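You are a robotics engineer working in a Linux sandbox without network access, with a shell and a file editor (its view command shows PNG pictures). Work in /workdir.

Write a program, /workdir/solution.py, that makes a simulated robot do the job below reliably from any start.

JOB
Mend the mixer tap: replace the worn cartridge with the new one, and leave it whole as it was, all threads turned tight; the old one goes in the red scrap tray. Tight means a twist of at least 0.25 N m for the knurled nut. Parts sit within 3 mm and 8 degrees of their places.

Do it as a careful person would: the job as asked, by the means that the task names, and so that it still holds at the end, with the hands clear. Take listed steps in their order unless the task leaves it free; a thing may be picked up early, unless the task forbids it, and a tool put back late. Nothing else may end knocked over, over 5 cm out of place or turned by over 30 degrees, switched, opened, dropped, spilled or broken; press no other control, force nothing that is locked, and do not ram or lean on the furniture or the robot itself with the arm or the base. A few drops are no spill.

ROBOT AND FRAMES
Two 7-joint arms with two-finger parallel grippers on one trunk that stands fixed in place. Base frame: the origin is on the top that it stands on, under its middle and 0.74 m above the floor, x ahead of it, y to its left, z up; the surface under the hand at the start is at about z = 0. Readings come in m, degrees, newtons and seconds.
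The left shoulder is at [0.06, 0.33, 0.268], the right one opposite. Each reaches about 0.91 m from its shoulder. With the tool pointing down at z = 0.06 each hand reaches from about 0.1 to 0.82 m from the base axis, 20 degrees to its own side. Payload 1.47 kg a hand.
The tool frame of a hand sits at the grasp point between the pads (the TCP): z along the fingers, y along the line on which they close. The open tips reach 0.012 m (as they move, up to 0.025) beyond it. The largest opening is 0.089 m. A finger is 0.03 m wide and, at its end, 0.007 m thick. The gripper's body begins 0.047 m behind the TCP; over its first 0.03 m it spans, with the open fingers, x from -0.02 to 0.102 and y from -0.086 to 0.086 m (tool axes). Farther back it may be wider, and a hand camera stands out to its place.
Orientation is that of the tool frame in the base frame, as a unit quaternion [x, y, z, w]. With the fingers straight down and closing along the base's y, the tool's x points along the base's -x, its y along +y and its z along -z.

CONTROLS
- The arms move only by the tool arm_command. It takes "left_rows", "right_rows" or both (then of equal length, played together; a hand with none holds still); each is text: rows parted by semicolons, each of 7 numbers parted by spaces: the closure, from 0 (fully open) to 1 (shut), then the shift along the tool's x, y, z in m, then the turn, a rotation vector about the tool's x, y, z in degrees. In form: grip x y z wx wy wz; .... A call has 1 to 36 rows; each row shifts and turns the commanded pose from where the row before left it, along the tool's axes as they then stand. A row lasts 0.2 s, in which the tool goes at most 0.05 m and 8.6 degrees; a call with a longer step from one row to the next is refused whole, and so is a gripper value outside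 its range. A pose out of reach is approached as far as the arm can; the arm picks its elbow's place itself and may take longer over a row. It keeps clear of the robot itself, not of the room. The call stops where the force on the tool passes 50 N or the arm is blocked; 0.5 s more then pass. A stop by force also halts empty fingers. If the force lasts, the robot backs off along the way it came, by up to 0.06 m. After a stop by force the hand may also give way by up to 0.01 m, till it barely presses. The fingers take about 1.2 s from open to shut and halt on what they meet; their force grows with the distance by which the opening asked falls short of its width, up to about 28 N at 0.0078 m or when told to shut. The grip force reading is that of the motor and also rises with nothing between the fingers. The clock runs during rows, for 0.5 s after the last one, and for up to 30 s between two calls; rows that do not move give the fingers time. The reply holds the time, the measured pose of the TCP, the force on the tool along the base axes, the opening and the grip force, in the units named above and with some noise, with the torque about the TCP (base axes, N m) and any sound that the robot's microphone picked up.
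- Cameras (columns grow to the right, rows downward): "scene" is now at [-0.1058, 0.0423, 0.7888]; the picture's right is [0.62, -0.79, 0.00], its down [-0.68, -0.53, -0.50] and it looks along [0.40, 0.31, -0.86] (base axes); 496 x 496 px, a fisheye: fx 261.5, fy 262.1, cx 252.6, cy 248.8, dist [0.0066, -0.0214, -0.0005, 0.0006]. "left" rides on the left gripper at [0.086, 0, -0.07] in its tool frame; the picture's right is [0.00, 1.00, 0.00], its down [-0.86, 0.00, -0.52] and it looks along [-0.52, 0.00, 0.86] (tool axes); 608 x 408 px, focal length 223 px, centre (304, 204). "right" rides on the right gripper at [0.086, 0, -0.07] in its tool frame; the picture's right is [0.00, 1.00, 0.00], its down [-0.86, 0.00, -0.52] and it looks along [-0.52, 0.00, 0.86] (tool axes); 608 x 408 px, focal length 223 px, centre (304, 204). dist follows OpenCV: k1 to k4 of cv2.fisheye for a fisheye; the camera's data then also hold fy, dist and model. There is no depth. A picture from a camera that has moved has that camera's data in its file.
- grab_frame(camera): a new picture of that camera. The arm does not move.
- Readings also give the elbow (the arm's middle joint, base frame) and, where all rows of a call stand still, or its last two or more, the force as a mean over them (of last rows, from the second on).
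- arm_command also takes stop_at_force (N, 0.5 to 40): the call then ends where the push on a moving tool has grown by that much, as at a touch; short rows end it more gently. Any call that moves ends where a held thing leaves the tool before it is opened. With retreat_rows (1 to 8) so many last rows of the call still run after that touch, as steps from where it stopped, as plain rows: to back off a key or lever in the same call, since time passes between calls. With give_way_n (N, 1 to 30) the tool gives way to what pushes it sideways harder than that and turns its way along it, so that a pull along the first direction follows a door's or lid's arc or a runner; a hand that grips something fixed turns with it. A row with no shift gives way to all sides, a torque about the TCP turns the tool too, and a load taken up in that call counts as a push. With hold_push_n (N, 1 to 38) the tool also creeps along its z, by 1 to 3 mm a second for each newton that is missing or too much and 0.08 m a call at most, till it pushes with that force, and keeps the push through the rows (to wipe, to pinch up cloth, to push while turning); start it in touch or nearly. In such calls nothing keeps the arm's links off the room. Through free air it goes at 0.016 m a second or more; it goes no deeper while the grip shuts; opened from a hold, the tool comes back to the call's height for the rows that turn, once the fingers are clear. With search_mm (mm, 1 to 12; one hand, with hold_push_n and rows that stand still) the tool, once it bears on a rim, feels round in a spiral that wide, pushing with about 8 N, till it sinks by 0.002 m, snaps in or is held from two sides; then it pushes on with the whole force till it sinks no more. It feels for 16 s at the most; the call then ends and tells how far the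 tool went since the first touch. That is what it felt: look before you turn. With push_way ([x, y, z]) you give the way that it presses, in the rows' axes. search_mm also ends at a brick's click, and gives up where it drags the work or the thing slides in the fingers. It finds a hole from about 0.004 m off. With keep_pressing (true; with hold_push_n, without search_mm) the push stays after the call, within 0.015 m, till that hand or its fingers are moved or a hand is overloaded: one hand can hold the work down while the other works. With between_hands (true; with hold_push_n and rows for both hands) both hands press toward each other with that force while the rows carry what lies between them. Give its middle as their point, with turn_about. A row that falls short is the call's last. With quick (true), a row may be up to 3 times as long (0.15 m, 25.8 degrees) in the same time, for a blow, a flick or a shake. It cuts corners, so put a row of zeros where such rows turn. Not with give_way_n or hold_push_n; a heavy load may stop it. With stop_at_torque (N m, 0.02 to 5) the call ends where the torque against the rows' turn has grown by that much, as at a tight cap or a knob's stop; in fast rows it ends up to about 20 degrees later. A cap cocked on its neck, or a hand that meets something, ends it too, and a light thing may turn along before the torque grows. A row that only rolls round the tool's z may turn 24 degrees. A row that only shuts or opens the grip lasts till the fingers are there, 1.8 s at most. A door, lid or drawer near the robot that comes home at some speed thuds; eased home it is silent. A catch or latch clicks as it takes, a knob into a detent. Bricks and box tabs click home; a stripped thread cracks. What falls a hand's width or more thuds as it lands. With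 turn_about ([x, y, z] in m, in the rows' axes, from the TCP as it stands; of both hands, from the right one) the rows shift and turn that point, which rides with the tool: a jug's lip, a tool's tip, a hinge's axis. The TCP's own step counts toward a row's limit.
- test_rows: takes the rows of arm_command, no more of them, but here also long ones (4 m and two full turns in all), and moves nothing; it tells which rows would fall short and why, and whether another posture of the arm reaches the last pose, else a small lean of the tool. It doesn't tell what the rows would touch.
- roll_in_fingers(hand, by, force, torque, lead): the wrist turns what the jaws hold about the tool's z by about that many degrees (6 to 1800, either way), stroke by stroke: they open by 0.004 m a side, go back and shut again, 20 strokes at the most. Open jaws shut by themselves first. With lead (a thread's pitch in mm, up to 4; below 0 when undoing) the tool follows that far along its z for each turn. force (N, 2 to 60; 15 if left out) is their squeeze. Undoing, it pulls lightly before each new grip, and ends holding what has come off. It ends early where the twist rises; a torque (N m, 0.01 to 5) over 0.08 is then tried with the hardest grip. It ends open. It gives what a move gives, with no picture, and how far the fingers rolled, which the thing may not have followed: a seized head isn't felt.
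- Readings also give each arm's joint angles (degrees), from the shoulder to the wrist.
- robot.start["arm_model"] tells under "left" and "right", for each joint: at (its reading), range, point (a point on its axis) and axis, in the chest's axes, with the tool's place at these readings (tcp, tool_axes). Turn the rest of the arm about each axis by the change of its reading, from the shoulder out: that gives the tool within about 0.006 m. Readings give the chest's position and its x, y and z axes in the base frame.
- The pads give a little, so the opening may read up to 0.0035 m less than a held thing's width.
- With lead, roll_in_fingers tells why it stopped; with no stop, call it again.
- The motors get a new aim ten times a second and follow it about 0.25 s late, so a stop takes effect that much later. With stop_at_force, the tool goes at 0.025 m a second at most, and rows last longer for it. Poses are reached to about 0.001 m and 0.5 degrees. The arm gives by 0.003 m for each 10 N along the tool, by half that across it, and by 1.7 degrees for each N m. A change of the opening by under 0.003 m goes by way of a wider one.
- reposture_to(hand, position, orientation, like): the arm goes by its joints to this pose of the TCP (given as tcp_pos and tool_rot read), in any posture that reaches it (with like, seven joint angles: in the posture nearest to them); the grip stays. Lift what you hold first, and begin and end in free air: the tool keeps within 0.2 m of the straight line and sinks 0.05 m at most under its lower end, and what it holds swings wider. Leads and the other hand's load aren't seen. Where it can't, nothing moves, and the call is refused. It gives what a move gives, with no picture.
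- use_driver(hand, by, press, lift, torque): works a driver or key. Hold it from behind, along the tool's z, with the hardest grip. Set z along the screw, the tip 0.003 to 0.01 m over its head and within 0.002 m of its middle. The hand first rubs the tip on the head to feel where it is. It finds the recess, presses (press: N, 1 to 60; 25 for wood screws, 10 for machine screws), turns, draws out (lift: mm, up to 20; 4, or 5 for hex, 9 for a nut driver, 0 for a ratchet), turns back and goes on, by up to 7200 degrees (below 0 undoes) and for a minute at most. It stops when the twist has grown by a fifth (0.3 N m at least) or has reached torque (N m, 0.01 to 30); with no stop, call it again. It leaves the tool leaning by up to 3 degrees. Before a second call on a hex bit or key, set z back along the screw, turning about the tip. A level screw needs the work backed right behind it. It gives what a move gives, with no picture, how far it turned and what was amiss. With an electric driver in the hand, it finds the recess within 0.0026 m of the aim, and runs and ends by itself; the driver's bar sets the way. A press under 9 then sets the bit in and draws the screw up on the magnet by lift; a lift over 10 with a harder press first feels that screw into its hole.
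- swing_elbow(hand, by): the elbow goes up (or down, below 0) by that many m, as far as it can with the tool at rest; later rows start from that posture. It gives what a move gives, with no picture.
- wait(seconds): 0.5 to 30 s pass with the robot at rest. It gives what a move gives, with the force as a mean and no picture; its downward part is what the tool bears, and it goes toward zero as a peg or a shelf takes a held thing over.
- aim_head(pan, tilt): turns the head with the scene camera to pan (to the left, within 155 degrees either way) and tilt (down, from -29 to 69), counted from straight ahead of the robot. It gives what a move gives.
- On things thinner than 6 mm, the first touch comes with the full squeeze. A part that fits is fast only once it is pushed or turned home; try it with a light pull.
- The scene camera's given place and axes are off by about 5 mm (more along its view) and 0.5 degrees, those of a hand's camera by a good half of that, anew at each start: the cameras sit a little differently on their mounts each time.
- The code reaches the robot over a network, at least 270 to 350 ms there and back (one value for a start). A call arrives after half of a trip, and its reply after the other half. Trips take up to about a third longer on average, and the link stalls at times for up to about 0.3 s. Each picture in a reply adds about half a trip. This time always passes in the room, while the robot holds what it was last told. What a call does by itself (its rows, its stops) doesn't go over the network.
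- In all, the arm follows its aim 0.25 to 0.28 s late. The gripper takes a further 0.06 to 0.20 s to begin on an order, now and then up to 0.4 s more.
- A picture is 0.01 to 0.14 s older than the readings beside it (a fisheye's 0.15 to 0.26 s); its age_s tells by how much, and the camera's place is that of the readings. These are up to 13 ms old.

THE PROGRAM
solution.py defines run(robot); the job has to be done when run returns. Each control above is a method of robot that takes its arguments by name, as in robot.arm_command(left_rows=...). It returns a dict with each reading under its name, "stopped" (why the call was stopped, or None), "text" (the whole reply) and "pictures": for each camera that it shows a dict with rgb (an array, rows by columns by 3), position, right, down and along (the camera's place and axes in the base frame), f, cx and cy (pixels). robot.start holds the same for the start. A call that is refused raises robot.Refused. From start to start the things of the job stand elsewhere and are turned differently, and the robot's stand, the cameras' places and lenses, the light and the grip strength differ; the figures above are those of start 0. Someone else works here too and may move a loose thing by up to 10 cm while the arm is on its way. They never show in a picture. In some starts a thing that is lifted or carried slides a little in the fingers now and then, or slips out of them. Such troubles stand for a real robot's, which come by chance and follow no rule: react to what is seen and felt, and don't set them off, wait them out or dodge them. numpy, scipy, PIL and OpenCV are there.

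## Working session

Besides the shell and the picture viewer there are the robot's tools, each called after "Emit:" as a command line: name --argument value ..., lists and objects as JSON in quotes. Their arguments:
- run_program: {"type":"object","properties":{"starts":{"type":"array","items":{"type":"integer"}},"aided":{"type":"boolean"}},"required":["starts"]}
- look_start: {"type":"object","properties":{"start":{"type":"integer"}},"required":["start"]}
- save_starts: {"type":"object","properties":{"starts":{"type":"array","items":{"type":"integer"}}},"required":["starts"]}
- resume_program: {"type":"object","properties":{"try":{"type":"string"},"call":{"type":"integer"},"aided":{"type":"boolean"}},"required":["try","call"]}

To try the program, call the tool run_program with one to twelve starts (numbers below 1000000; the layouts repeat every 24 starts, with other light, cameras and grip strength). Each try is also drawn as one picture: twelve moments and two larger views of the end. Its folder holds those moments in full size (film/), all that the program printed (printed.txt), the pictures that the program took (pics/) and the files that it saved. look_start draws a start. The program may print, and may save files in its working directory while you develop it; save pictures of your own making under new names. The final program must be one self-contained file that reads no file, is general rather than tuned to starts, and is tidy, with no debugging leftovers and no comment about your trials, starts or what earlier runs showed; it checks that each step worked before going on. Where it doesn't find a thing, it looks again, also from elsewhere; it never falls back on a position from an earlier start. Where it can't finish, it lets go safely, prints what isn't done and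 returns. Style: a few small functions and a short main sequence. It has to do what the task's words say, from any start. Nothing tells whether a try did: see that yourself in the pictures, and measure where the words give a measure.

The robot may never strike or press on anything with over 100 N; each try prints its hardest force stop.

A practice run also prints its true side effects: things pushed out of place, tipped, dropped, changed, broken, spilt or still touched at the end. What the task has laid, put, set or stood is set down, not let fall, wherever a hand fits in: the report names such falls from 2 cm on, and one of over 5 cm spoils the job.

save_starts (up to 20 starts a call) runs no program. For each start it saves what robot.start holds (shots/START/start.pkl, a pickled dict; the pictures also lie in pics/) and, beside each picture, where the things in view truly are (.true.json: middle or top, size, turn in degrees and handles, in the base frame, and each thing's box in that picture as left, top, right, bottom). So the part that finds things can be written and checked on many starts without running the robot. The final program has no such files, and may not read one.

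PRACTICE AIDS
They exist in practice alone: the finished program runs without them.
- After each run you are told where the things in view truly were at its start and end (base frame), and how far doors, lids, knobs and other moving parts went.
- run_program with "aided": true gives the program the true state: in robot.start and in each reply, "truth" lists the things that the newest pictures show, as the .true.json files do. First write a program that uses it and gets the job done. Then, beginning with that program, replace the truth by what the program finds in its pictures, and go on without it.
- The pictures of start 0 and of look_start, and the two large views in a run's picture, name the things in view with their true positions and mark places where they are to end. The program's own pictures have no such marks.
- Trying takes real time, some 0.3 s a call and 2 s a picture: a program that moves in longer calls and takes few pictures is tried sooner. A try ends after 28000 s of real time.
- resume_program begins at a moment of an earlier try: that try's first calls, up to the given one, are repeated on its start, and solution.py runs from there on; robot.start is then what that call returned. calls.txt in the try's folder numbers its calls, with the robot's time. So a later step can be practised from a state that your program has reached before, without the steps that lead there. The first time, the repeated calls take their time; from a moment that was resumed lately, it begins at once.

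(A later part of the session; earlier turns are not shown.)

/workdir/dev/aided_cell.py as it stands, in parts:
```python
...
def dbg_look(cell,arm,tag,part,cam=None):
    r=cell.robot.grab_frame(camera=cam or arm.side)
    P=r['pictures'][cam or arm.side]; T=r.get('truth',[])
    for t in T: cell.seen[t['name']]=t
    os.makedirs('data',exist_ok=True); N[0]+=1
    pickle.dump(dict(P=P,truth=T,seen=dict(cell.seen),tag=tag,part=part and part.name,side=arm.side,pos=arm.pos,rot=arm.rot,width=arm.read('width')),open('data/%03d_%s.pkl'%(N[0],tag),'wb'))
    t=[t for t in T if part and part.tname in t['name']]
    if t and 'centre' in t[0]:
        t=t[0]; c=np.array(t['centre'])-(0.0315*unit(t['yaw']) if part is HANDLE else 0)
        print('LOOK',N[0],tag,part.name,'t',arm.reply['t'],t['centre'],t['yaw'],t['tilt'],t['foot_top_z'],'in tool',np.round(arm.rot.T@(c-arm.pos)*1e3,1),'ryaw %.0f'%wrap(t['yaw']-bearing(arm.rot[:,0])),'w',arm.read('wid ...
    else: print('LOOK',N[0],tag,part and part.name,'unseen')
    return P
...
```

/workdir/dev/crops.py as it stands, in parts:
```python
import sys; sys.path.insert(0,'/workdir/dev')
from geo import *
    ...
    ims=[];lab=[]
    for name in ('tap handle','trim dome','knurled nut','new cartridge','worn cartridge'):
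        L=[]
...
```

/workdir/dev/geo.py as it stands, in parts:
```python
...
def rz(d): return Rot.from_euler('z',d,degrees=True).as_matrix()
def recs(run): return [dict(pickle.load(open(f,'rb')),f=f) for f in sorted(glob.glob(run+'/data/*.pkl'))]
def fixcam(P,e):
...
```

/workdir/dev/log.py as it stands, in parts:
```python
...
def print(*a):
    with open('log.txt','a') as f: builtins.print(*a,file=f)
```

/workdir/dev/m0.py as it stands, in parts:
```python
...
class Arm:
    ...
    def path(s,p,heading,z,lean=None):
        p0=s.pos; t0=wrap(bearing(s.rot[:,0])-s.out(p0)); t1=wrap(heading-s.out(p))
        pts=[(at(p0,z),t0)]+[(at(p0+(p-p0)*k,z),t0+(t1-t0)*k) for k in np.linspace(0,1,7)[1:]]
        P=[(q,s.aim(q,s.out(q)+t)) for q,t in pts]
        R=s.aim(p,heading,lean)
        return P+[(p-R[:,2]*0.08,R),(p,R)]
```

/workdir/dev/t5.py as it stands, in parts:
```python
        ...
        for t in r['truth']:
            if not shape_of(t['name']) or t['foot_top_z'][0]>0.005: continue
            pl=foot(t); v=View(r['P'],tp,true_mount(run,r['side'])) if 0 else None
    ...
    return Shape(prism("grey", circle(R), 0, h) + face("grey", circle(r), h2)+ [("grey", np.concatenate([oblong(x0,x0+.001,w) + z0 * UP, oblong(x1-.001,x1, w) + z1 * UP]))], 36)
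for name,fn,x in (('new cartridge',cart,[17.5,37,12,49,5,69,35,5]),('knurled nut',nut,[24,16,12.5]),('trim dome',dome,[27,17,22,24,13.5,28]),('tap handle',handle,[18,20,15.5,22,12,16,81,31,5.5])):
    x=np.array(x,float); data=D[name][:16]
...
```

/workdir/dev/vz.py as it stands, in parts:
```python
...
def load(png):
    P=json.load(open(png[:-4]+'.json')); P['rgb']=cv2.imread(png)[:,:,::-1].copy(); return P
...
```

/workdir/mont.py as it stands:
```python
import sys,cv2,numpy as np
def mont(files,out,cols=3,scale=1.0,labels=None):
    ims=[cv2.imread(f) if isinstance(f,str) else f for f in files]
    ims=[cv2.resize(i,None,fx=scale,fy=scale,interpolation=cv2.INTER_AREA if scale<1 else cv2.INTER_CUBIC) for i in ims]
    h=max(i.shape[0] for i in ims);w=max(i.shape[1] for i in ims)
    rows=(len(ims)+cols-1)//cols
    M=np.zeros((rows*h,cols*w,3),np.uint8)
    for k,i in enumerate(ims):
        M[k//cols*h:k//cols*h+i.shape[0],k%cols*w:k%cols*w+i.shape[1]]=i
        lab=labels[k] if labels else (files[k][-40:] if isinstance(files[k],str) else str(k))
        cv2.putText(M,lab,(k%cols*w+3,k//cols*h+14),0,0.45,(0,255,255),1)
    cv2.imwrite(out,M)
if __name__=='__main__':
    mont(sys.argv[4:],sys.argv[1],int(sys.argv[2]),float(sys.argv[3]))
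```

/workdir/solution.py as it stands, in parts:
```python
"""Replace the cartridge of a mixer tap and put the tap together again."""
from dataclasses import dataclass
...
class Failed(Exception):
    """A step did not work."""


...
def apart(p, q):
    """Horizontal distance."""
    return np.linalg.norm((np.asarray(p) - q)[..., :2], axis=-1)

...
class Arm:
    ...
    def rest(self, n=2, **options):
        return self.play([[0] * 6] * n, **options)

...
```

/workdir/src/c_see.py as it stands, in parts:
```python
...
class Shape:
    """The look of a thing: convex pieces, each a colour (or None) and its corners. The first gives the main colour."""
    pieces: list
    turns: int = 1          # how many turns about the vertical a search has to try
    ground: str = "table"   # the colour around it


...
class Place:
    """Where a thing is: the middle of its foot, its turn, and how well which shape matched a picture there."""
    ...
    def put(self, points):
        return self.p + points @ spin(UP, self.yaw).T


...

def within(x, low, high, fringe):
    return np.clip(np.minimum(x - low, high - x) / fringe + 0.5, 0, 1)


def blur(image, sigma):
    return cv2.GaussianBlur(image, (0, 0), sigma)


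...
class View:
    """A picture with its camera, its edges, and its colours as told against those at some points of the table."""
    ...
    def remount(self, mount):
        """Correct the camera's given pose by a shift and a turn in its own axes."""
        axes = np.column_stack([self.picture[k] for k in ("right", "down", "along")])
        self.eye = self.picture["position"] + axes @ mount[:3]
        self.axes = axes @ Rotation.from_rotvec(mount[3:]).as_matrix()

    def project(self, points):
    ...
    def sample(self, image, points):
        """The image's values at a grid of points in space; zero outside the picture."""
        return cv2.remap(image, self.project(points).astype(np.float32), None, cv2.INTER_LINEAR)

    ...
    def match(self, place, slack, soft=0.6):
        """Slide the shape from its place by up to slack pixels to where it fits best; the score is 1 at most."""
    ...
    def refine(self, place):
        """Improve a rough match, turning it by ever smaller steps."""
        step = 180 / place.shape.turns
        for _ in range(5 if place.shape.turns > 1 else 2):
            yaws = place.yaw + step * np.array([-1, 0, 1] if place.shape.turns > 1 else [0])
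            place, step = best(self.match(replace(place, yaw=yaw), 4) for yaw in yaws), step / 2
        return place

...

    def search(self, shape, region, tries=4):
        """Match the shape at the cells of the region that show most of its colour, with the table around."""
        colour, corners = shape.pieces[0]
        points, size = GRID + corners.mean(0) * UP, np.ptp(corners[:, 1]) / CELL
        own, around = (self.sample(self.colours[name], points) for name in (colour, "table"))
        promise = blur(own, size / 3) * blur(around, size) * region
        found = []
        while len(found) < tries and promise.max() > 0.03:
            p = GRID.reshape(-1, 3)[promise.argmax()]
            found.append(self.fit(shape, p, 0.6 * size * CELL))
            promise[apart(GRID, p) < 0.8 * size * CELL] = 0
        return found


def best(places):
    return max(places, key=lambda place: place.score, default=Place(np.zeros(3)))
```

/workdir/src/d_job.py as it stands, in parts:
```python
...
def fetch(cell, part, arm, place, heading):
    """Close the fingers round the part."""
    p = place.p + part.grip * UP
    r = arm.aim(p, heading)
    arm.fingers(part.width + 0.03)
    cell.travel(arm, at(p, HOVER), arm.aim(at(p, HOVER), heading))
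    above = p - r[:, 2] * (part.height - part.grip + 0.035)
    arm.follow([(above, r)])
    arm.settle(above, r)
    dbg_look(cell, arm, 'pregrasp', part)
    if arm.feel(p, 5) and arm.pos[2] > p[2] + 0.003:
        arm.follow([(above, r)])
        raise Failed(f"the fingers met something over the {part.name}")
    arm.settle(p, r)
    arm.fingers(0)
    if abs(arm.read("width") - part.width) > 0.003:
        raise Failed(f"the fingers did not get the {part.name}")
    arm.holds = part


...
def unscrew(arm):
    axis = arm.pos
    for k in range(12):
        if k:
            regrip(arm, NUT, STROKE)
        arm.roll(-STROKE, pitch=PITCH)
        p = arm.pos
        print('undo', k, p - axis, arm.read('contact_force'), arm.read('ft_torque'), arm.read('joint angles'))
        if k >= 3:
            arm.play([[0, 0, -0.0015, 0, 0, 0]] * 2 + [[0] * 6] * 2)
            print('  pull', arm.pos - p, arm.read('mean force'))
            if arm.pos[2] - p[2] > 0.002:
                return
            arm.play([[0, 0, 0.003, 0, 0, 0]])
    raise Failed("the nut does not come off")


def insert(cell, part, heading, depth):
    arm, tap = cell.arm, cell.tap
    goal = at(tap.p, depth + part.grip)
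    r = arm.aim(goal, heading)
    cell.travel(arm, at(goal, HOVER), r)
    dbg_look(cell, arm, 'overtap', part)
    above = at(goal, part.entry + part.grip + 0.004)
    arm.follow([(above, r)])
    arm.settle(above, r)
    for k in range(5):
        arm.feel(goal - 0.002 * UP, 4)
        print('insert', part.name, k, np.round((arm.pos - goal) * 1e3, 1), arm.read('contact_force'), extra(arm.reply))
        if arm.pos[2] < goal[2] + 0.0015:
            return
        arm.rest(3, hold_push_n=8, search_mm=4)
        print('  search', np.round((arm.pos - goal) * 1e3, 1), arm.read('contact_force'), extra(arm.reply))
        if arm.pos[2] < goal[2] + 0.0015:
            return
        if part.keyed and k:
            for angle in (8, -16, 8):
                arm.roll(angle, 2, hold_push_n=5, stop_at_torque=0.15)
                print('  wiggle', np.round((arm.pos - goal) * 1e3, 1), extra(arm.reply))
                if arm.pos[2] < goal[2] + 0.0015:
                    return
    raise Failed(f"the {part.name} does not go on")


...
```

```bash
cd /workdir && mkdir -p dev/old && cp src/*.py dev/old/ && cat > src/a_head.py <<'E'
"""Replace the cartridge of a mixer tap and put the tap together again."""
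from dataclasses import dataclass, replace
from itertools import product

import cv2
import numpy as np
from scipy.optimize import least_squares
from scipy.spatial.transform import Rotation

UP = np.array([0.0, 0.0, 1.0])
HOVER, HIGH = 0.23, 0.35    # tool heights that clear the tap, and the leaflet too
OPENING = 0.089             # of the fingers
PADS, TIPS = 0.018, 0.024   # how far beyond the TCP the fingers pinch, and where they end
PITCH = 0.0015              # of the nut's thread
STROKE = 240                # degrees that the wrist turns the nut with one grip
TIGHT = 0.25                # N m
CELL, LEVEL = 0.006, 0.015  # steps of the table's map, across and up
GRID = np.stack(np.meshgrid(np.arange(-0.5, 1.1, CELL), np.arange(-1, 1, CELL), 0.0, indexing="ij"), -1)[:, :, 0]


class Failed(Exception):
    """A step did not work."""


def unit(angle):
    return np.array([np.cos(np.radians(angle)), np.sin(np.radians(angle)), 0.0])


def bearing(v):
    return np.degrees(np.arctan2(v[1], v[0]))


def wrap(angle):
    return (angle + 180) % 360 - 180


def spin(axis, angle):
    return Rotation.from_rotvec(np.multiply(axis, angle), degrees=True).as_matrix()


def at(p, z):
    return np.array([p[0], p[1], z])


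def apart(p, q):
    """Horizontal distance."""
    return np.linalg.norm((np.asarray(p) - q)[..., :2], axis=-1)


def cells(points):
    """The rows and columns of the map under the points."""
    return np.int32(np.clip(np.round((points - GRID[0, 0])[..., :2] / CELL), 0, np.subtract(GRID.shape[:2], 1)))


def peaks(values, spacing, count):
    """The points of the map with the highest values above zero, spaced apart."""
    found, values = [], values.copy()
    while len(found) < count and values.max() > 0:
        found.append(GRID.reshape(-1, 3)[values.argmax()])
        values[apart(GRID, found[-1]) < spacing] = 0
    return found
E
cat > src/b_arm.py <<'E'


# ---------------------------------------------------------------- moving

@dataclass
class Hold:
    """How a part sits in the fingers."""
    part: Part
    yaw: float      # its turn from the hand's heading
    pitch: float    # the hand's pitch at which it is upright
    drop: float     # from the pads down to its foot


class Slipped(Failed):
    """The held part has left the fingers above that place."""

    def __init__(self, part, place):
        super().__init__(f"the {part.name} slipped from the fingers")
        self.place = place


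class Arm:
    """One arm. The hand's heading is the bearing of its camera side, and a pitch raises that side."""

    def __init__(self, robot, side):
        model = robot.start["arm_model"][side]
        self.robot, self.side, self.reply = robot, side, robot.start
        self.shoulder = np.add(model["point"][0], robot.start["chest position"])
        self.mirror = np.sign(model["axis"][0][2])
        self.grip, self.hold, self.parked = 0.0, None, False

    def read(self, name):
        return self.reply[f"{self.side}_{name}"]

    @property
    def pos(self):
        return np.array(self.read("tcp_pos"))

    @property
    def rot(self):
        return Rotation.from_quat(self.read("tool_rot")).as_matrix()

    @property
    def heading(self):
        return bearing(self.rot[:, 1]) + 90

    def outward(self, p):
        return bearing(p - self.shoulder)

    def turn(self, p, heading):
        """The wrist's roll from the middle of its range."""
        return wrap(heading - self.outward(p))

    def wrist(self, p, fingers):
        """The wrist's reach and height from the shoulder, with the TCP at p and the fingers pointing that way."""
        out = unit(self.outward(p))
        across = out - fingers * (out @ fingers)
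        wrist = p - self.shoulder - 0.247 * fingers - 0.076 * across / np.linalg.norm(across)
        return wrist @ out, wrist[2]

    def overreach(self, p, fingers):
        reach, height = self.wrist(p, fingers)
        return max(0, 0.06 - reach, 0.145 - np.hypot(reach, height), np.hypot(reach, height) - 0.635)

    def lean(self, p):
        """The least lean of the fingers away from the shoulder with which the hand gets to p."""
        side = unit(self.outward(p) - 90)
        return next((a for a in sorted(range(-40, 50), key=abs) if not self.overreach(p, spin(side, a) @ -UP)), 60)

    def aim(self, p, heading, pitch=0):
        """The hand's axes at p: so pitched, or else as nearly straight down as the arm allows."""
        axis, angle = (heading, pitch) if pitch else (self.outward(p), self.lean(p))
        return spin(unit(axis - 90), angle) @ spin(UP, heading) @ np.diag([1.0, -1.0, -1.0])

    def rows(self, poses, step, turn=8.0):
        """Rows through the poses, the last steps ever shorter."""
        p0, r0, rows = self.pos, self.rot, []
        for k, (p, r) in enumerate(poses):
            twist = Rotation.from_matrix(r0.T @ r).as_rotvec(degrees=True)
            n = int(max(np.linalg.norm(p - p0) / step, np.linalg.norm(twist) / turn)) + 1
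            marks = np.append(np.arange(n), [n - 0.4, n - 0.1, n] if k == len(poses) - 1 else n) / n
            rows += [[*((r0 @ spin(twist, a)).T @ (p - p0) * (b - a)), *(twist * (b - a))]
                     for a, b in zip(marks, marks[1:])]
            p0, r0 = p, r
        return rows

    def text(self, rows):
        return {f"{self.side}_rows": "; ".join(" ".join(f"{v:.5f}" for v in (self.grip, *row)) for row in rows)}

    def call(self, control, **arguments):
        try:
            self.reply = getattr(self.robot, control)(**arguments)
        except self.robot.Refused as refusal:
            raise Failed(f"the {self.side} arm refuses: {refusal}") from None
        if self.hold and self.read("width") < 0.006:
            hold, self.hold = self.hold, None
            raise Slipped(hold.part, Place(at(self.pos, 0), self.heading + hold.yaw, hold.part.shapes[0]))
        return self.reply["stopped"]

    def play(self, rows, **options):
        """Play rows; tell why they stopped, if they did."""
        for k in range(0, len(rows), 36):
            if self.call("arm_command", **self.text(rows[k:k + 36]), **options):
                break
        return self.reply["stopped"]

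    def nudge(self, forward=0.0, roll=0.0, **options):
        """Make one small step along and about the tool's axis, and come to rest."""
        return self.play([[0, 0, forward, 0, 0, roll]] + [[0] * 6] * 2, **options)

    def fingers(self, gap):
        self.grip = float(np.clip(1 - gap / OPENING, 0, 1))
        self.play([[0] * 6])

    def roll(self, angle, step=24.0, lead=0.0, **options):
        """Turn about the tool's axis, clockwise from above, advancing by lead a turn."""
        n = int(abs(angle) / (step + 1e-6)) + 1
        return self.play([[0, 0, lead * angle / 360 / n, 0, 0, angle / n]] * n, **options)

    def reaches(self, poses):
        return f"{self.side} hand would fall short" not in self.robot.test_rows(**self.text(self.rows(poses, 4, 180)))

    def follow(self, poses, step=0.035):
        stopped = self.play(self.rows(poses, step))
        if stopped or np.linalg.norm(self.pos - poses[-1][0]) > 0.015:
            raise Failed(f"the {self.side} hand did not get through: {stopped or 'out of reach'}")

    def settle(self, p, r):
        """Go to a pose close by, exactly."""
        for _ in range(3):
            if np.linalg.norm(self.pos - p) < 0.0005 and np.linalg.norm(self.rot - r) < 0.015:
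                break
            self.follow([(p, r)], 0.02)

    def feel(self, p, force):
        """Go slowly toward p; tell whether the hand touched something on the way."""
        return bool(self.play(self.rows([(p, self.rot)], 0.005), stop_at_force=force))

    def rise(self, z):
        if self.pos[2] < z - 0.005:
            p = at(self.pos, z)
            self.follow([(p, self.aim(p, self.heading))])

    def swing(self, p, r, joints):
        self.call("reposture_to", hand=self.side, position=p.tolist(),
                  orientation=Rotation.from_matrix(r).as_quat().tolist(), like=[float(j) for j in joints])

    def unfold(self, p, heading):
        """Go by the joints to p, with the elbow up in the arm's own plane."""
        upper, fore, r = 0.2977, 0.3512, self.aim(p, heading)
        reach, height = self.wrist(p, r[:, 2])
        d = np.clip(np.hypot(reach, height), 0.1, 0.64)
        lift = np.degrees(np.arctan2(reach, height) - np.arccos((upper**2 + d**2 - fore**2) / (2 * upper * d))) - 10
        bend = 203 - np.degrees(np.arccos((upper**2 + fore**2 - d**2) / (2 * upper * fore)))
        self.swing(p, r, [self.mirror * self.outward(p), lift, 0, bend, 0,
                          180 - lift - bend - self.lean(p), -self.mirror * self.turn(p, heading)])
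        self.parked = False

    def park(self):
        """Stand upright over the shoulder, out of the way of the other arm and the head camera."""
        if not self.parked:
            self.rise(HIGH)
            out = self.outward(self.pos)
            p = self.shoulder + 0.12 * unit(out) + 0.86 * UP
            self.swing(p, self.aim(p, out, 175), [self.mirror * out, -9, 0, 49, 0, -35, 0])
            self.parked = True

    def route(self, p, r, z):
        """Poses up to z, straight across and down to the pose, with the wrist's roll kept in its range."""
        start, poses = self.pos, []
        first, last = self.turn(start, self.heading), self.turn(p, bearing(r[:, 1]) + 90)
        if apart(p, start) > 0.01 or abs(last - first) > 5:
            for k in np.linspace(0, 1, 2 + int(apart(p, start) / 0.08 + abs(last - first) / 90)):
                q = at(start + k * (p - start), max(z, start[2] + k * (p[2] - start[2])))
                poses.append((q, self.aim(q, self.outward(q) + first + k * (last - first))))
        return poses + [(p, r)]

    def travel(self, p, r, z):
        if not self.parked and self.reaches(self.route(p, r, z)):
            return self.follow(self.route(p, r, z))
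        self.rise(HIGH)
        self.unfold(at(p, HIGH), bearing(r[:, 1]) + 90)
        self.follow([(p, r)])
E
python3 - <<'E'
s=open('src/c_see.py').read()
a=s.index('    def search(self'); b=s.index('def best(')
s=s[:a]+'''    def search(self, shapes, region, guesses=()):
        """Match the shapes at the guesses, then where in the region their colour stands out from the table."""
        colour, corners = shapes[0].pieces[0]
        points, size = GRID + corners.mean(0) * UP, np.ptp(corners[:, 1])
        own, table = (self.sample(self.colours[name], points) for name in (colour, "table"))
        promise = blur(own, size / CELL / 3) * blur(table, size / CELL)**2 * region
        found = Place(np.zeros(3))
        for p, shape in product([*guesses, *peaks(promise - 0.02, size, 6)], shapes):
            found = best([found, self.fit(shape, p, 0.6 * size)])
            if found.score > 2 * SURE:
                break
        return found


'''+s[b:]
s=s.replace('''"""The look of a thing''','''"""The look of a thing''')
s=s.replace('''def within(''','''SURE = 0.15     # the least score of a match that counts


def within(''',1).replace('''9)}


SURE''','''9)}
SURE''')
open('src/c_see.py','w').write(s)
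E
cat > src/c_shapes.py <<'E'


# ---------------------------------------------------------------- the things

def circle(radius, centre=(0, 0), arc=(0, 360)):
    return np.array([at(centre, 0) + radius * unit(a) for a in np.linspace(*arc, 25)])


def oblong(x0, x1, y):
    return np.array([[x0, -y, 0], [x1, -y, 0], [x1, y, 0], [x0, y, 0]])


def piece(colour, *layers):
    """The convex piece round some outlines, each at its height."""
    return [(colour, np.concatenate([outline + z * UP for outline, z in layers]))]


def solid(colour, outline, z0, z1):
    """A prism whose top stands out against its sides."""
    return piece(colour, (outline, z0), (outline, z1)) + piece(colour, (outline, z1 + 1e-4))


def cartridge(colour, stem):
    """Its shapes standing and lying."""
    pieces = solid(colour, circle(0.0175), 0, 0.036) + solid(stem, oblong(-0.0048, 0.0048, 0.0048), 0.051, 0.066)
    neck = piece(None, (circle(0.012), 0.036), (circle(0.012), 0.051))
    lying = [(shade, (corners - 0.028 * UP) @ spin((0, 1, 0), -90) + 0.0175 * UP) for shade, corners in pieces[::2] + neck]
    for shade, arc in ("blue", (-32, 32)), (colour, (32, 148)), ("red", (148, 212)), (colour, (212, 328)):
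        sector = np.concatenate([circle(0.0117, arc=arc), circle(0.0057, arc=arc)])
        pieces += piece(shade, (sector, 0.036), (sector, 0.051))
    return Shape(pieces, 18, None), Shape(lying, 18, None)


@dataclass(frozen=True, eq=False)
class Part:
    name: str
    shapes: tuple       # the upright one first
    width: float = 0    # between the fingers
    grip: float = 0     # height of the TCP over its foot when held
    gap: float = 0      # between the fingertips when they press it home,
    top: float = 0      # and how high over its foot they then touch it
    seat: float = 0     # height of its foot when fitted,
    entry: float = 0    # and when it first meets the tap


DOTS = {"red": np.array([-0.044, -0.0325, 0]), "blue": np.array([0.044, -0.0325, 0])}
BLOCK_TOP = 0.02
TAP = Part("tap", (Shape(
    solid("wood", oblong(-0.06, 0.06, 0.05), 0, BLOCK_TOP) + piece(None, (circle(0.027), 0.02), (circle(0.027), 0.113))
    + piece(None, (oblong(0.02, 0.04, 0.012), 0.045), (oblong(0.02, 0.03, 0.012), 0.068),
            (oblong(0.15, 0.17, 0.012), 0.108), (oblong(0.17, 0.19, 0.012), 0.085))
    + sum((piece(colour, (circle(0.008, p), BLOCK_TOP + 2e-4)) for colour, p in DOTS.items()), []), 36),))
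TRAY = Part("scrap tray", (Shape(solid("red", oblong(-0.065, 0.065, 0.05), 0, 0.03), 24),))
HANDLE = Part("handle", (Shape(
    piece("grey", (circle(0.018), 0), (circle(0.018), 0.018)) + piece("grey", (circle(0.015), 0.022))
    + piece("grey", (oblong(0.016, 0.017, 0.0065), 0.0185), (oblong(0.08, 0.081, 0.007), 0.03)), 36),),
    width=0.036, grip=0.0255, gap=0, top=0.022, seat=0.135, entry=0.149)
DOME = Part("trim dome", (Shape(
    piece("black", (circle(0.027), 0), (circle(0.027), 0.016), (circle(0.022), 0.0235), (circle(0.013), 0.0255))
    + piece(None, (circle(0.013), 0.0256))),),
    width=0.054, grip=0.0255, gap=0.032, top=0.026, seat=0.103, entry=0.149)
NUT = Part("knurled nut", (Shape(solid("brass", circle(0.024), 0, 0.0143) + piece(None, (circle(0.0123), 0.0145))),),
           width=0.048, grip=0.025, gap=0.032, top=0.016, seat=0.105, entry=0.149)
NEW = Part("new cartridge", cartridge("grey", "brass"), width=0.024, grip=0.063, gap=0, top=0.069, seat=0.08, entry=0.113)
WORN = replace(NEW, name="worn cartridge", shapes=cartridge("wood", None))
E
cat > src/d_cell.py <<'E'


# ---------------------------------------------------------------- finding things, and room among them

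HAND = np.array([*product((-0.015, 0.015), (-0.035, 0.035), (0, TIPS)), *product([0], (-0.07, 0.07), [-0.025]),
                 *product((-0.02, 0.04, 0.1), (-0.086, -0.04, 0, 0.04, 0.086), [-0.047]), (0.115, 0, -0.07),
                 *product((-0.05, 0.05), (-0.05, 0.05), (-0.12, -0.18, -0.25))])


class Cell:
    """The robot and what it knows: where it has seen the bare table, and where the things are."""

    def __init__(self, robot):
        self.robot, self.arms = robot, [Arm(robot, side) for side in ("left", "right")]
        self.mounts = {camera: np.zeros(6) for camera in ("left", "right", "scene")}
        self.bare = np.zeros(GRID.shape[:2], bool)
        self.places, self.hints, self.fitter = {}, {}, None

    @property
    def tap(self):
        return self.places[TAP]

    def look(self, camera):
        picture = self.robot.grab_frame(camera=camera)["pictures"][camera]
        table = GRID[self.bare if self.bare.any() else apart(GRID, 0) < 0.3]
        view = View(picture, table[::7], self.mounts[camera])
        self.bare |= (view.sample(view.colours["table"], GRID) > 0.7) & (apart(GRID, view.eye) < 1.5 * view.eye[2])
        return view

    def room(self, ignore=None):
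        """For each level of height and each cell, the distance to what reaches up to there. The unknown is tall."""
        known = np.zeros(GRID.shape[:2], np.float32)
        for part, place in self.places.items():
            for _, corners in place.shape.pieces:
                corners = place.put(corners)
                top = 0.001 if part is ignore else corners[:, 2].max()
                known = np.maximum(known, cv2.fillConvexPoly(0 * known, cv2.convexHull(cells(corners)[:, ::-1].copy()), top))
        unknown = np.uint8(~self.bare & (cv2.dilate(known, np.ones((11, 11))) == 0))
        heights = known + cv2.morphologyEx(unknown, cv2.MORPH_OPEN, np.ones((4, 4)))
        return np.array([cv2.distanceTransform(np.uint8(heights < max(z - 0.005, 0.002)), cv2.DIST_L2, 5) * CELL
                         for z in np.arange(0, HOVER - 0.03, LEVEL)])

    def awkward(self, points, arms):
        """How far the points lie outside the region in which these arms work at ease."""
        return sum(np.maximum(0, (0.22 if arms == [arm] else 0.28) - apart(points, arm.shoulder))
                   + (arm in arms) * np.maximum(0, apart(points, arm.shoulder) - 0.6) for arm in self.arms)

    def arm_for(self, p, wanted=None):
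        return min(self.arms, key=lambda arm: apart(p, arm.shoulder) + 10 * self.awkward(p, [arm]) - 0.5 * (arm is wanted))

    def travel(self, arm, p, r):
        """Move one hand to a pose, high where it passes anything tall, with the other arm parked."""
        for other in self.arms:
            if other is not arm:
                other.park()
        room = self.room()[-1][tuple(cells(np.linspace(arm.pos, p, 30)).T)]
        arm.travel(p, r, HOVER if room.min() > min(0.1, room[0] - 0.02, room[-1] - 0.02) else HIGH)

    def easiest(self, arm, options, part):
        """Of some (drawback, position, axes), the pose that the arm reaches with the most room round the hand."""
        room = self.room(ignore=part)

        def cost(option):
            drawback, p, r = option
            hand = p + HAND @ r.T
            clear = room[np.clip(np.int32(hand[:, 2] / LEVEL), 0, len(room) - 1), *cells(hand).T]
            return (drawback + np.maximum(0, 0.035 - clear).sum() + 10 * arm.overreach(p, r[:, 2])
                    + strain(arm.turn(p, bearing(r[:, 1]) + 90)))

        poses = [(p, r) for _, p, r in sorted(options, key=cost)[:6]]
        return next((pose for pose in poses if not arm.parked and arm.reaches(arm.route(*pose, HOVER))), poses[0])

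    def survey(self):
        """Map the table with the head camera, and note where the tap and the tray seem to be."""
        for arm in self.arms:
            arm.park()
        views = []
        for pan in 0, -60, 60:
            self.robot.aim_head(pan=pan, tilt=69)
            views.append(self.look("scene"))
        for part in TAP, TRAY:
            found = [view.search(part.shapes, blur(np.float32(self.bare), 10) > 0.3) for view in views]
            self.hints[part] = [place.p for place in sorted(found, key=lambda place: -place.score) if place.score]

    def find(self, part, holder=None):
        """Look for a thing on the table: where it was or seemed to be, then from ever farther around."""
        targets = [at(self.places[part].p, 0)] if part in self.places else list(self.hints.get(part, [self.tap.p] if self.places else []))
        targets += sorted(peaks(self.room()[0] - 0.06, 0.2, 14), key=lambda p: apart(p, targets[0] if targets else 0))
        for _ in range(20):
            if not targets:
                break
            target = targets.pop(0)
            arm = holder or self.arm_for(target, self.fitter)
            cost = apart(GRID, target) + 5 * np.maximum(0, 0.14 - self.room()[-1]) + 2 * self.awkward(GRID, [arm])
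            spot = at(GRID.reshape(-1, 3)[cost.argmin()], HOVER)
            turn = arm.turn(spot, bearing(target - spot)) % 180 - 90 if apart(target, spot) > 0.04 else 0
            if not arm.hold:
                arm.fingers(OPENING)
            try:
                self.travel(arm, spot, arm.aim(spot, arm.outward(spot) + turn))
            except Slipped:
                raise
            except Failed:
                continue
            place = self.look(arm.side).search(part.shapes, apart(GRID, spot) < 0.35, [target])
            if place.score > SURE:
                if apart(place.p, target) < 0.12:
                    self.places[part] = place
                    return place
                targets.insert(0, place.p)
        raise Failed(f"the {part.name} is nowhere to be seen")

    def measure_tap(self):
        """Fix the tap's place, and the mount of the hand's camera with it, from the dots seen from several sides."""
        rough = self.find(TAP)
        self.fitter = arm = self.arm_for(rough.p)
        seen = []
        for y, (turn, z) in product((-0.06, -0.03, -0.1), ((120, HOVER), (40, HIGH), (-40, HOVER), (-120, HIGH))):
            if len(seen) >= 7 and turn == 120:
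                break
            p = rough.put(np.array([0, y, z]))
            self.travel(arm, p, arm.aim(p, arm.outward(p) + turn))
            view = self.look(arm.side)
            block = view.refine(view.match(rough, 15))
            for colour, centre in DOTS.items():
                dot = view.fit(Shape(piece(colour, (circle(0.008), BLOCK_TOP)), 1, "wood"), block.put(centre), 0.008)
                if dot.score > 2 * SURE:
                    seen.append((view, centre + BLOCK_TOP * UP, view.project(dot.p + BLOCK_TOP * UP)))

        def misfit(x):
            tap = Place(at(x[:2], 0), x[2])
            for view, _, _ in seen:
                view.remount(x[3:])
            return np.concatenate([view.project(tap.put(point)) - pixel for view, point, pixel in seen] + [40 * x[3:]])

        fit = least_squares(misfit, [*rough.p[:2], rough.yaw, *np.zeros(6)], loss="soft_l1", f_scale=0.3, x_scale="jac")
        if len(seen) < 5 or np.median(np.abs(fit.fun)) > 0.5:
            raise Failed("the tap cannot be measured")
        self.mounts[arm.side] = fit.x[3:]
        self.places[TAP] = replace(rough, p=at(fit.x[:2], 0), yaw=fit.x[2])
        for part in WORN, NUT, DOME, HANDLE:
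            self.places[part] = Place(at(self.tap.p, part.seat), self.tap.yaw, part.shapes[0])


def strain(turn):
    """The drawback of a roll of the wrist near the end of its range."""
    return 0.01 * (turn / 140)**4 + (abs(turn) > 166)
E
cat > src/e_job.py <<'E'


# ---------------------------------------------------------------- handling

def on_tap(place):
    return place.p[2] > 0.05


def grasps(cell, arm, part, place):
    """The (drawback, position, axes) of the ways to take the part."""
    lying = place.shape is not part.shapes[0]
    if lying:
        ways = [(place.yaw, -25), (place.yaw + 180, 60)]
    elif part is HANDLE:
        ways = [(place.yaw, 0), (place.yaw + 180, 0)]
    else:
        ways = [(arm.outward(place.p) + turn, 0) for turn in range(-165, 166, 15)]
    pinch = place.p + (0.0175 if lying else part.grip - PADS) * UP
    for heading, pitch in ways:
        r = arm.aim(pinch + PADS * UP, heading, pitch)
        p = pinch - PADS * r[:, 2]
        tips = p + np.array([*product((-0.015, 0.015), (-0.035, 0.035), [TIPS])]) @ r.T
        later = strain(cell.fitter.turn(cell.tap.p, heading + cell.tap.yaw - place.yaw)) if part in (NEW, HANDLE) else 0
        yield later + 0.2 * abs(r[2, 1]), p + max(0, place.p[2] + 0.001 - tips[:, 2].min()) * UP, r


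def approach(cell, arm, part):
    """Bring the open fingers over the part, look at it once more, and give the pose in which to take it."""
    for _ in range(4):
        place = cell.places[part]
        p, r = cell.easiest(arm, grasps(cell, arm, part, place), part)
        above = p - 0.04 * r[:, 2] + max(0, part.top - part.grip) * UP
        cell.travel(arm, above, r)
        if on_tap(place):
            return p, r
        cell.places[part] = seen = cell.look(arm.side).fit(place.shape, place.p, 0.015)
        if seen.score < SURE:
            cell.places[part] = place
            raise Failed(f"the {part.name} is not where it was")
        turned = wrap(seen.yaw - place.yaw) if part is HANDLE or place.shape is not part.shapes[0] else 0
        if abs(turned) < 15 and abs(wrap(seen.yaw - place.yaw)) < 45:
            return seen.p + spin(UP, turned) @ (p - place.p), spin(UP, turned) @ r
    raise Failed(f"the {part.name} cannot be made out")


def pick(cell, arm, part):
    """Take the part from where it was last found, and lift it."""
    arm.fingers(part.width + 0.032)
    p, r = approach(cell, arm, part)
    arm.settle(p + (arm.pos - p) @ r[:, 2] * r[:, 2], r)
    if arm.feel(p, 5) and np.linalg.norm(arm.pos - p) > 0.003:
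        raise Failed(f"the fingers met something beside the {part.name}")
    arm.settle(p, r)
    arm.fingers(0)
    place = cell.places[part]
    lying = place.shape is not part.shapes[0]
    axis = r.T @ (unit(place.yaw) if lying else UP)
    if abs(arm.read("width") - part.width) > (0.013 if lying or abs(axis[2]) < 0.99 else 0.003):
        raise Failed(f"the fingers did not get the {part.name}")
    pitch = np.degrees(np.arctan2(axis[0], -axis[2]))
    arm.hold = Hold(part, place.yaw - arm.heading, pitch if abs(axis[2]) < 0.9999 else 0, 0.028 if lying else part.grip - PADS)
    if part is NUT and on_tap(place):
        unscrew(cell, arm)
    del cell.places[part]
    arm.follow([(arm.pos + max(0.03, on_tap(place) * (part.entry + 0.008 - place.p[2])) * UP, arm.rot)], 0.01)
    arm.rise(HOVER)


def release(cell, arm, p):
    """Let go of the part, which stands at p, and draw back."""
    hold, arm.hold = arm.hold, None
    if hold:
        cell.places[hold.part] = Place(p, arm.heading + hold.yaw, hold.part.shapes[0])
    arm.fingers(arm.read("width") + 0.02)
    if arm.pos[2] < HOVER - 0.02:
        arm.follow([(arm.pos - 0.04 * arm.rot[:, 2], arm.rot)], 0.02)
    arm.rise(HOVER)


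def set_down(cell, arm, spots):
    """Stand the held part on the handiest of the spots."""
    hold, options = arm.hold, []
    for (rank, spot), turn in product(enumerate(spots), range(-150, 151, 15)):
        pinch = spot + hold.drop * UP
        r = arm.aim(pinch + PADS * UP, arm.outward(spot) + turn, hold.pitch)
        options.append((0.02 * rank + 0.2 * abs(r[2, 1]), pinch - PADS * r[:, 2], r))
    p, r = cell.easiest(arm, options, hold.part)
    cell.travel(arm, p + 0.035 * UP, r)
    if not arm.feel(p - 0.015 * UP, 3) or arm.pos[2] > p[2] + 0.025:
        raise Failed(f"the {hold.part.name} does not come to stand")
    release(cell, arm, at(p + PADS * r[:, 2], 0))


def lay_aside(cell, arm, next_arm):
    """Stand the held part where the table is free, near the tap and in reach of the arm that will take it."""
    merit = 2 + 6 * np.minimum(cell.room()[0], 0.13) - apart(GRID, cell.tap.p) - 5 * cell.awkward(GRID, [arm, next_arm])
    set_down(cell, arm, peaks(merit, 0.08, 8))


def take(cell, part, wanted):
    """Get the part upright into the wanted hand, by way of the table where that hand cannot take it so."""
    for _ in range(4):
        place = cell.places[part] if on_tap(cell.places[part]) else cell.find(part)
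        arm = cell.arm_for(place.p, wanted)
        pick(cell, arm, part)
        if arm is wanted and not arm.hold.pitch:
            return
        lay_aside(cell, arm, wanted)
    raise Failed(f"the {part.name} cannot be taken upright")


def regrip(cell, arm, turn):
    """Take the nut afresh, with the wrist at that turn and the fingertips clear of the tap's shoulder."""
    p, hold = at(cell.tap.p, NUT.seat + NUT.grip + 0.003), arm.hold
    arm.hold = None
    arm.fingers(NUT.width + 0.012)
    arm.roll(arm.turn(p, arm.heading) - turn)
    arm.settle(p, arm.aim(p, arm.outward(p) + turn))
    arm.fingers(0)
    arm.hold = hold


def unscrew(cell, arm):
    """Turn the nut till it follows a light pull."""
    for _ in range(12):
        z = arm.pos[2]
        arm.nudge(forward=-0.003)
        if arm.pos[2] > z + 0.002:
            return
        regrip(cell, arm, -STROKE / 2)
        arm.roll(-STROKE, 20, 2 * PITCH)
    raise Failed("the nut does not come off")


def screw_on(cell, arm):
    """Run the nut down till it bears, then tighten it in small steps."""
    for _ in range(12):
        regrip(cell, arm, STROKE / 2)
        if arm.roll(STROKE, 8, 2 * PITCH, stop_at_torque=0.12):
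            twists = [0]
            while len(twists) < 12 and twists[-1] < 1.6 * TIGHT:
                arm.nudge(roll=1.2)
                twists.append(arm.read("ft_torque")[2])
            if max(twists) > 1.25 * TIGHT:
                return
    raise Failed("the nut does not get tight")


def insert(cell, arm):
    """Lower the held part onto the tap, feeling round, and turning it to and fro if it is keyed."""
    part, keyed = arm.hold.part, arm.hold.part in (NEW, HANDLE)
    goal = at(cell.tap.p, part.seat + part.grip + (3 * PITCH if part is NUT else 0))
    r = arm.aim(goal, cell.tap.yaw - arm.hold.yaw if keyed else arm.outward(goal))
    above = at(goal, part.entry + part.grip + 0.012)
    cell.travel(arm, above, r)
    arm.settle(above, r)

    def sunk():
        arm.feel(at(arm.pos, goal[2] - 0.003), 5)
        return arm.pos[2] < goal[2] + 0.0015

    for sway in 0, 0, 8, 20, 35:
        if sunk():
            return
        arm.nudge(hold_push_n=8, search_mm=4)
        for angle in (sway, -2 * sway, sway) if keyed and sway else ():
            if sunk():
                return
            arm.roll(angle, 2, hold_push_n=5, stop_at_torque=0.15)
    if not engaged(cell, arm):
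        raise Failed(f"the {part.name} does not go on")


def engaged(cell, arm):
    """Whether the held part is so far down on the tap that it will stay there."""
    part = arm.hold.part
    return apart(arm.pos, cell.tap.p) < 0.01 and arm.pos[2] - part.grip < part.seat + 0.011


def press_home(cell, part):
    """Press on the part with the fingertips; note and give how far over its seat it sits, if it is on the tap."""
    arm, yaw = cell.fitter, cell.places[part].yaw
    home = at(cell.tap.p, part.seat + part.top + TIPS)
    r = arm.aim(home, min(yaw - 90, yaw + 90, key=lambda heading: abs(arm.turn(home, heading))))
    above = home + (part.entry - part.seat + 0.008) * UP
    arm.fingers(part.gap)
    cell.travel(arm, above, r)
    arm.settle(above, r)
    proud = arm.pos[2] - home[2] if arm.feel(home - 0.003 * UP, 10) else np.inf
    arm.rise(HOVER)
    p = at(home, part.seat + proud) if proud < np.inf else at(cell.places[part].p, 0)
    cell.places[part] = Place(p, yaw, part.shapes[0])
    return proud


# ---------------------------------------------------------------- the job

def inspect(cell, part):
    cell.survey()
    cell.measure_tap()
    cell.find(part)


def remove(cell, part):
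    if on_tap(cell.places[part]):
        take(cell, part, cell.fitter)
        lay_aside(cell, cell.fitter, cell.fitter)
    cell.find(part)


def scrap(cell, part):
    arm = cell.arm_for(cell.find(TRAY).p, cell.fitter)
    take(cell, part, arm)
    set_down(cell, arm, [cell.find(TRAY, arm).p + 0.004 * UP])
    tray = cell.find(TRAY)
    if (np.abs((cell.find(part).p - tray.p) @ spin(UP, tray.yaw))[:2] > (0.055, 0.04)).any():
        raise Failed(f"the {part.name} is not in the tray")


def fit(cell, part):
    arm = cell.fitter
    take(cell, part, arm)
    insert(cell, arm)
    if part is NUT:
        screw_on(cell, arm)
    release(cell, arm, at(cell.tap.p, part.seat))
    if abs(press_home(cell, part)) > 0.002:
        raise Failed(f"the {part.name} does not sit on its seat")


def free_hands(cell):
    """Leave what a hand holds on the tap or the table, and draw the hands back."""
    for arm in cell.arms:
        if arm.hold and not engaged(cell, arm):
            arm.follow([(at(arm.pos, max(HOVER, arm.pos[2])), arm.rot)], 0.015)
            lay_aside(cell, arm, arm)
        elif arm.pos[2] < HOVER - 0.005:
            release(cell, arm, at(arm.pos, arm.pos[2] - arm.hold.part.grip) if arm.hold else None)


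def attempt(cell, step, part):
    """Do a step, beginning again from where things then are if it goes wrong; tell whether it got done."""
    lost = False
    for _ in range(8):
        try:
            free_hands(cell)
            if lost and apart(cell.places[part].p, cell.tap.p) < 0.1:
                press_home(cell, part)
            lost = False
            step(cell, part)
            return True
        except Slipped as slip:
            cell.places[part], lost = slip.place, True
            print(f"{step.__name__} {part.name}: {slip}")
        except Failed as failure:
            print(f"{step.__name__} {part.name}: {failure}")
    return False


def withdraw(cell, _):
    for arm in cell.arms:
        arm.park()


def run(robot):
    cell = Cell(robot)
    steps = [(inspect, NEW), (remove, HANDLE), (remove, DOME), (remove, NUT), (scrap, WORN),
             (fit, NEW), (fit, NUT), (fit, DOME), (fit, HANDLE)]
    while steps and attempt(cell, *steps[0]):
        steps.pop(0)
    attempt(cell, withdraw, steps[0][1] if steps else TAP)
    print("Not done: " + ", ".join(f"{step.__name__} {part.name}" for step, part in steps) if steps else "The tap is mended.")
E
cat > dev/vload.py <<'E'
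import sys,pickle,glob,os,json,time
sys.path.insert(0,'/workdir'); sys.path.insert(0,'/workdir/dev')
from mont import mont
for f in ('a_head','c_see','c_shapes','b_arm','d_cell','e_job'): exec(open('/workdir/src/%s.py'%f).read())
np.set_printoptions(suppress=True, linewidth=200, precision=4)
def recs(run): return [dict(pickle.load(open(f,'rb')),f=f) for f in sorted(glob.glob(run+'/data/*.pkl'))]
def tappose(t): return Place(at(t['trim dome']['centre'],0),t['tap handle']['yaw'],TAP.shapes[0])
def tablepts(tap):
    g=np.stack(np.meshgrid(np.arange(-0.58,0.65,0.02),np.arange(-0.3,0.55,0.02),[0.]),-1).reshape(-1,3)
    return tap.put(g)
PARTS={'tap handle':HANDLE,'trim dome':DOME,'knurled nut':NUT,'new cartridge':NEW,'worn cartridge':WORN,'scrap':TRAY}
def foot(t):
    if t['name']=='scrap': return Place(at(t['top'],0),t['yaw'],TRAY.shapes[0])
    c=np.array(t['centre'])-(0.0315*unit(t['yaw']) if 'handle' in t['name'] else 0)
    return Place(at(c,t['foot_top_z'][0]),t['yaw'],PARTS[t['name']].shapes[0])
def overlay(v,pl,size=0.05,out=300,draw=True):
    u=v.project(pl.p+[0,0,0.02]); d=np.linalg.norm(pl.p-v.eye); w=size*v.picture['f']/d; s=out/(2*w)
    M=np.array([[s,0,out/2-s*u[0]],[0,s,out/2-s*u[1]]])
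    im=cv2.warpAffine(v.picture['rgb'][:,:,::-1],M,(out,out),flags=cv2.INTER_CUBIC)
    im=np.clip(im*(min(3,220/(1+np.percentile(im,98)))),0,255).astype(np.uint8)
    if draw and pl.shape:
        pieces = sorted((pl.put(c) for _, c in pl.shape.pieces), key=lambda c: (c[:, 2].max(), -np.linalg.norm(c.mean(0) - v.eye)))
        cv=np.zeros((out,out),np.uint8)
        for k,c in enumerate(pieces,1): cv2.fillConvexPoly(cv,cv2.convexHull(np.int32(np.clip(v.project(c)*s+M[:,2],-2000,2000)*16)),k,shift=4)
        e=(cv!=np.roll(cv,1,0))|(cv!=np.roll(cv,1,1)); yy,xx=np.mgrid[:out,:out]
        im[e&((xx+yy)%4<2)]=(0,255,0)
    return im
def dotpos(v,tap,colour):
    return v.fit(Shape(piece(colour,(circle(0.008),0.02)),1,'wood'),tap.put(DOTS[colour]),0.008)
_M={}
def true_mount(run,side):
    fn=f'{run}/mount_{side}.npy'
    if os.path.exists(fn): return np.load(fn)
    R=recs(run); tap=tappose(R[2]['seen']); tp=tablepts(tap); obs=[]
    for r in R:
        if r['P'].get('model') or r['side']!=side: continue
        v=View(r['P'],tp,np.zeros(6))
        for c in DOTS:
            X=tap.put(DOTS[c]+0.02*UP); u=v.project(X)
            if not(20<u[0]<588 and 20<u[1]<380): continue
            q=dotpos(v,tap,c)
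            if q.score>0.3: obs.append((v,X,v.project(q.p+0.02*UP),q.score))
    def res(x):
        o=[x/[.003,.003,.005,.006,.006,.006]*0.2]
        for v,X,u,_ in obs: v.remount(x); o.append(v.project(X)-u)
        return np.concatenate(o)
    s=least_squares(res,np.zeros(6),loss='soft_l1',f_scale=0.4,x_scale=1e-3)
    np.save(fn,s.x); return s.x
E
cat > dev/t6.py <<'E'
from vload import *
ims=[];lab=[]
for run in sorted(sum([glob.glob(a) for a in sys.argv[1:]],[])):
    R=recs(run); tap=tappose(R[2]['seen']); tray=Place(tap.put(np.array([0.56,-0.13,0])),tap.yaw-4)
    bare=np.zeros(GRID.shape[:2],bool); V=[]
    for r in [R[2],R[0],R[1]]:
        table=GRID[bare if bare.any() else apart(GRID,0)<0.3]; v=View(r['P'],table[::7],np.zeros(6)); V.append(v)
        bare|=(v.sample(v.colours['table'],GRID)>0.7)&(apart(GRID,v.eye)<1.5*v.eye[2])
    for part,t in ((TAP,tap),(TRAY,tray)):
        t0=time.time(); F=[v.search(part.shapes,blur(np.float32(bare),10)>0.3) for v in V]
        print(run,part.name,[(round(apart(f.p,t.p)*1e3),round(wrap(f.yaw-t.yaw)),round(f.score,2)) for f in F],'%.1fs'%(time.time()-t0))
        k=np.argmax([f.score for f in F]); ims.append(overlay(V[k],F[k],0.2,333)); lab.append(run[5:])
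    ims.append(cv2.cvtColor(bare.astype(np.uint8)*255,cv2.COLOR_GRAY2BGR)); lab.append('')
mont(ims,'v/m.png',6,0.9,lab)
E
python3 dev/t6.py 'runs/019_*'
```

```text
runs/019_start14 tap [(9, 3, 0.19), (10, 2, 0.26), (14, 1, 0.3)] 15.0s
runs/019_start14 scrap tray [(16, -2, 0.34), (18, 0, 0.34), (6, -2, 0.22)] 2.0s
runs/019_start2 tap [(10, 0, 0.18), (13, -12, 0.22), (11, 0, 0.2)] 15.6s
runs/019_start2 scrap tray [(10, -180, 0.49), (11, 180, 0.37), (11, -179, 0.34)] 1.6s
runs/019_start23 tap [(16, -2, 0.24), (20, -2, 0.27), (16, -1, 0.27)] 16.5s
runs/019_start23 scrap tray [(19, 179, 0.11), (18, 179, 0.26), (19, -179, 0.12)] 2.7s
runs/019_start5 tap [(11, 1, 0.28), (8, 0, 0.24), (15, 1, 0.27)] 16.2s
runs/019_start5 scrap tray [(20, 177, 0.41), (11, 180, 0.4), (19, 176, 0.09)] 1.2s
```

View /workdir/v/m.png

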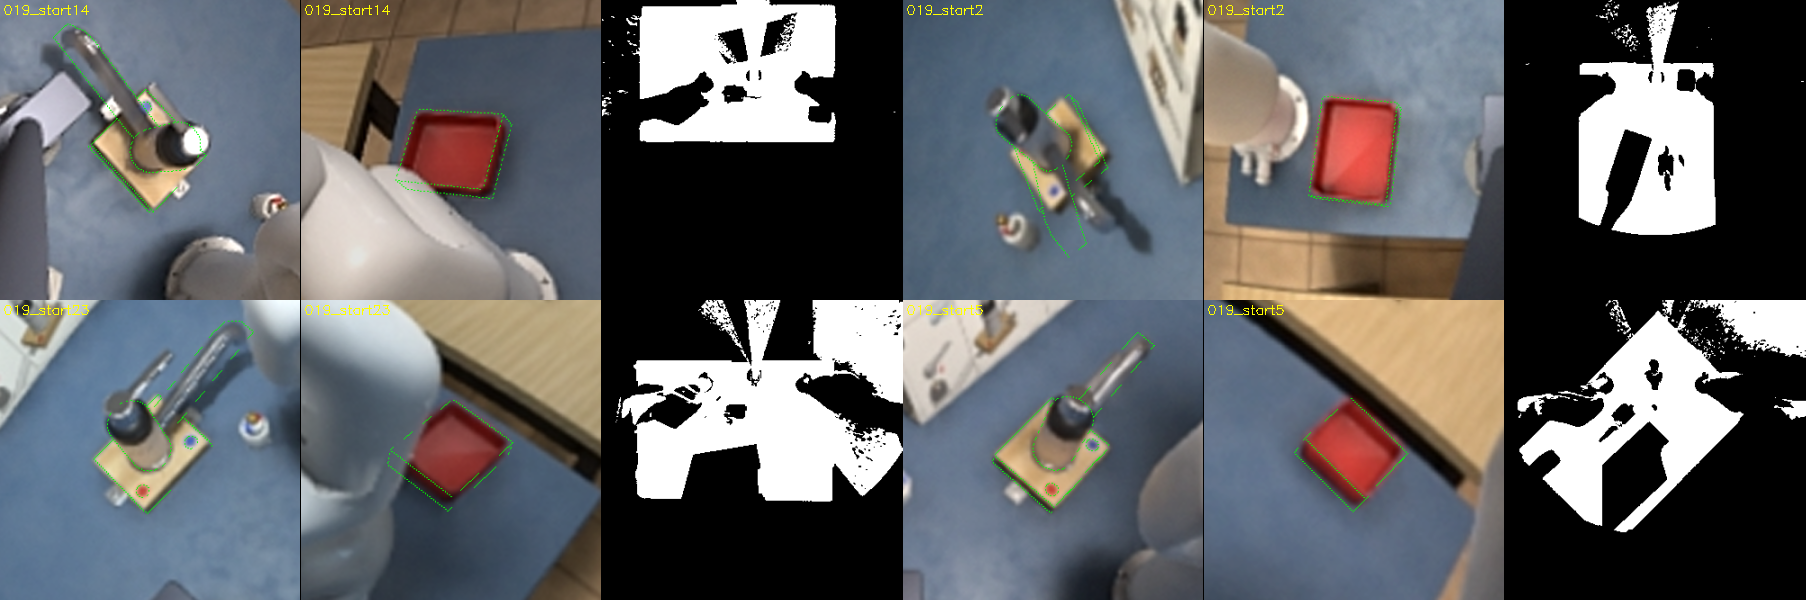

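```bash
cd /workdir && cat > dev/t7.py <<'E'
from vload import *
ims=[];lab=[]
for run,k in (('runs/019_start23',1),('runs/019_start5',1),('runs/019_start2',0)):
    R=recs(run); r=R[k]; v=View(r['P'],GRID[apart(GRID,0)<0.3][::7],np.zeros(6))
    ims+=[r['P']['rgb'][:,:,::-1].copy(),cv2.applyColorMap(np.uint8(np.clip((v.warm+0.2)/0.7*255,0,255)),cv2.COLORMAP_JET),cv2.applyColorMap(np.uint8(np.clip((v.tint+0.1)/0.2*255,0,255)),cv2.COLORMAP_JET)]; lab+=[run,'warm -0.2..0.5','tint -.1...1']
mont(ims,'v/m.png',3,0.9,lab)
E
python3 dev/t7.py
```

```text
(no output)
```

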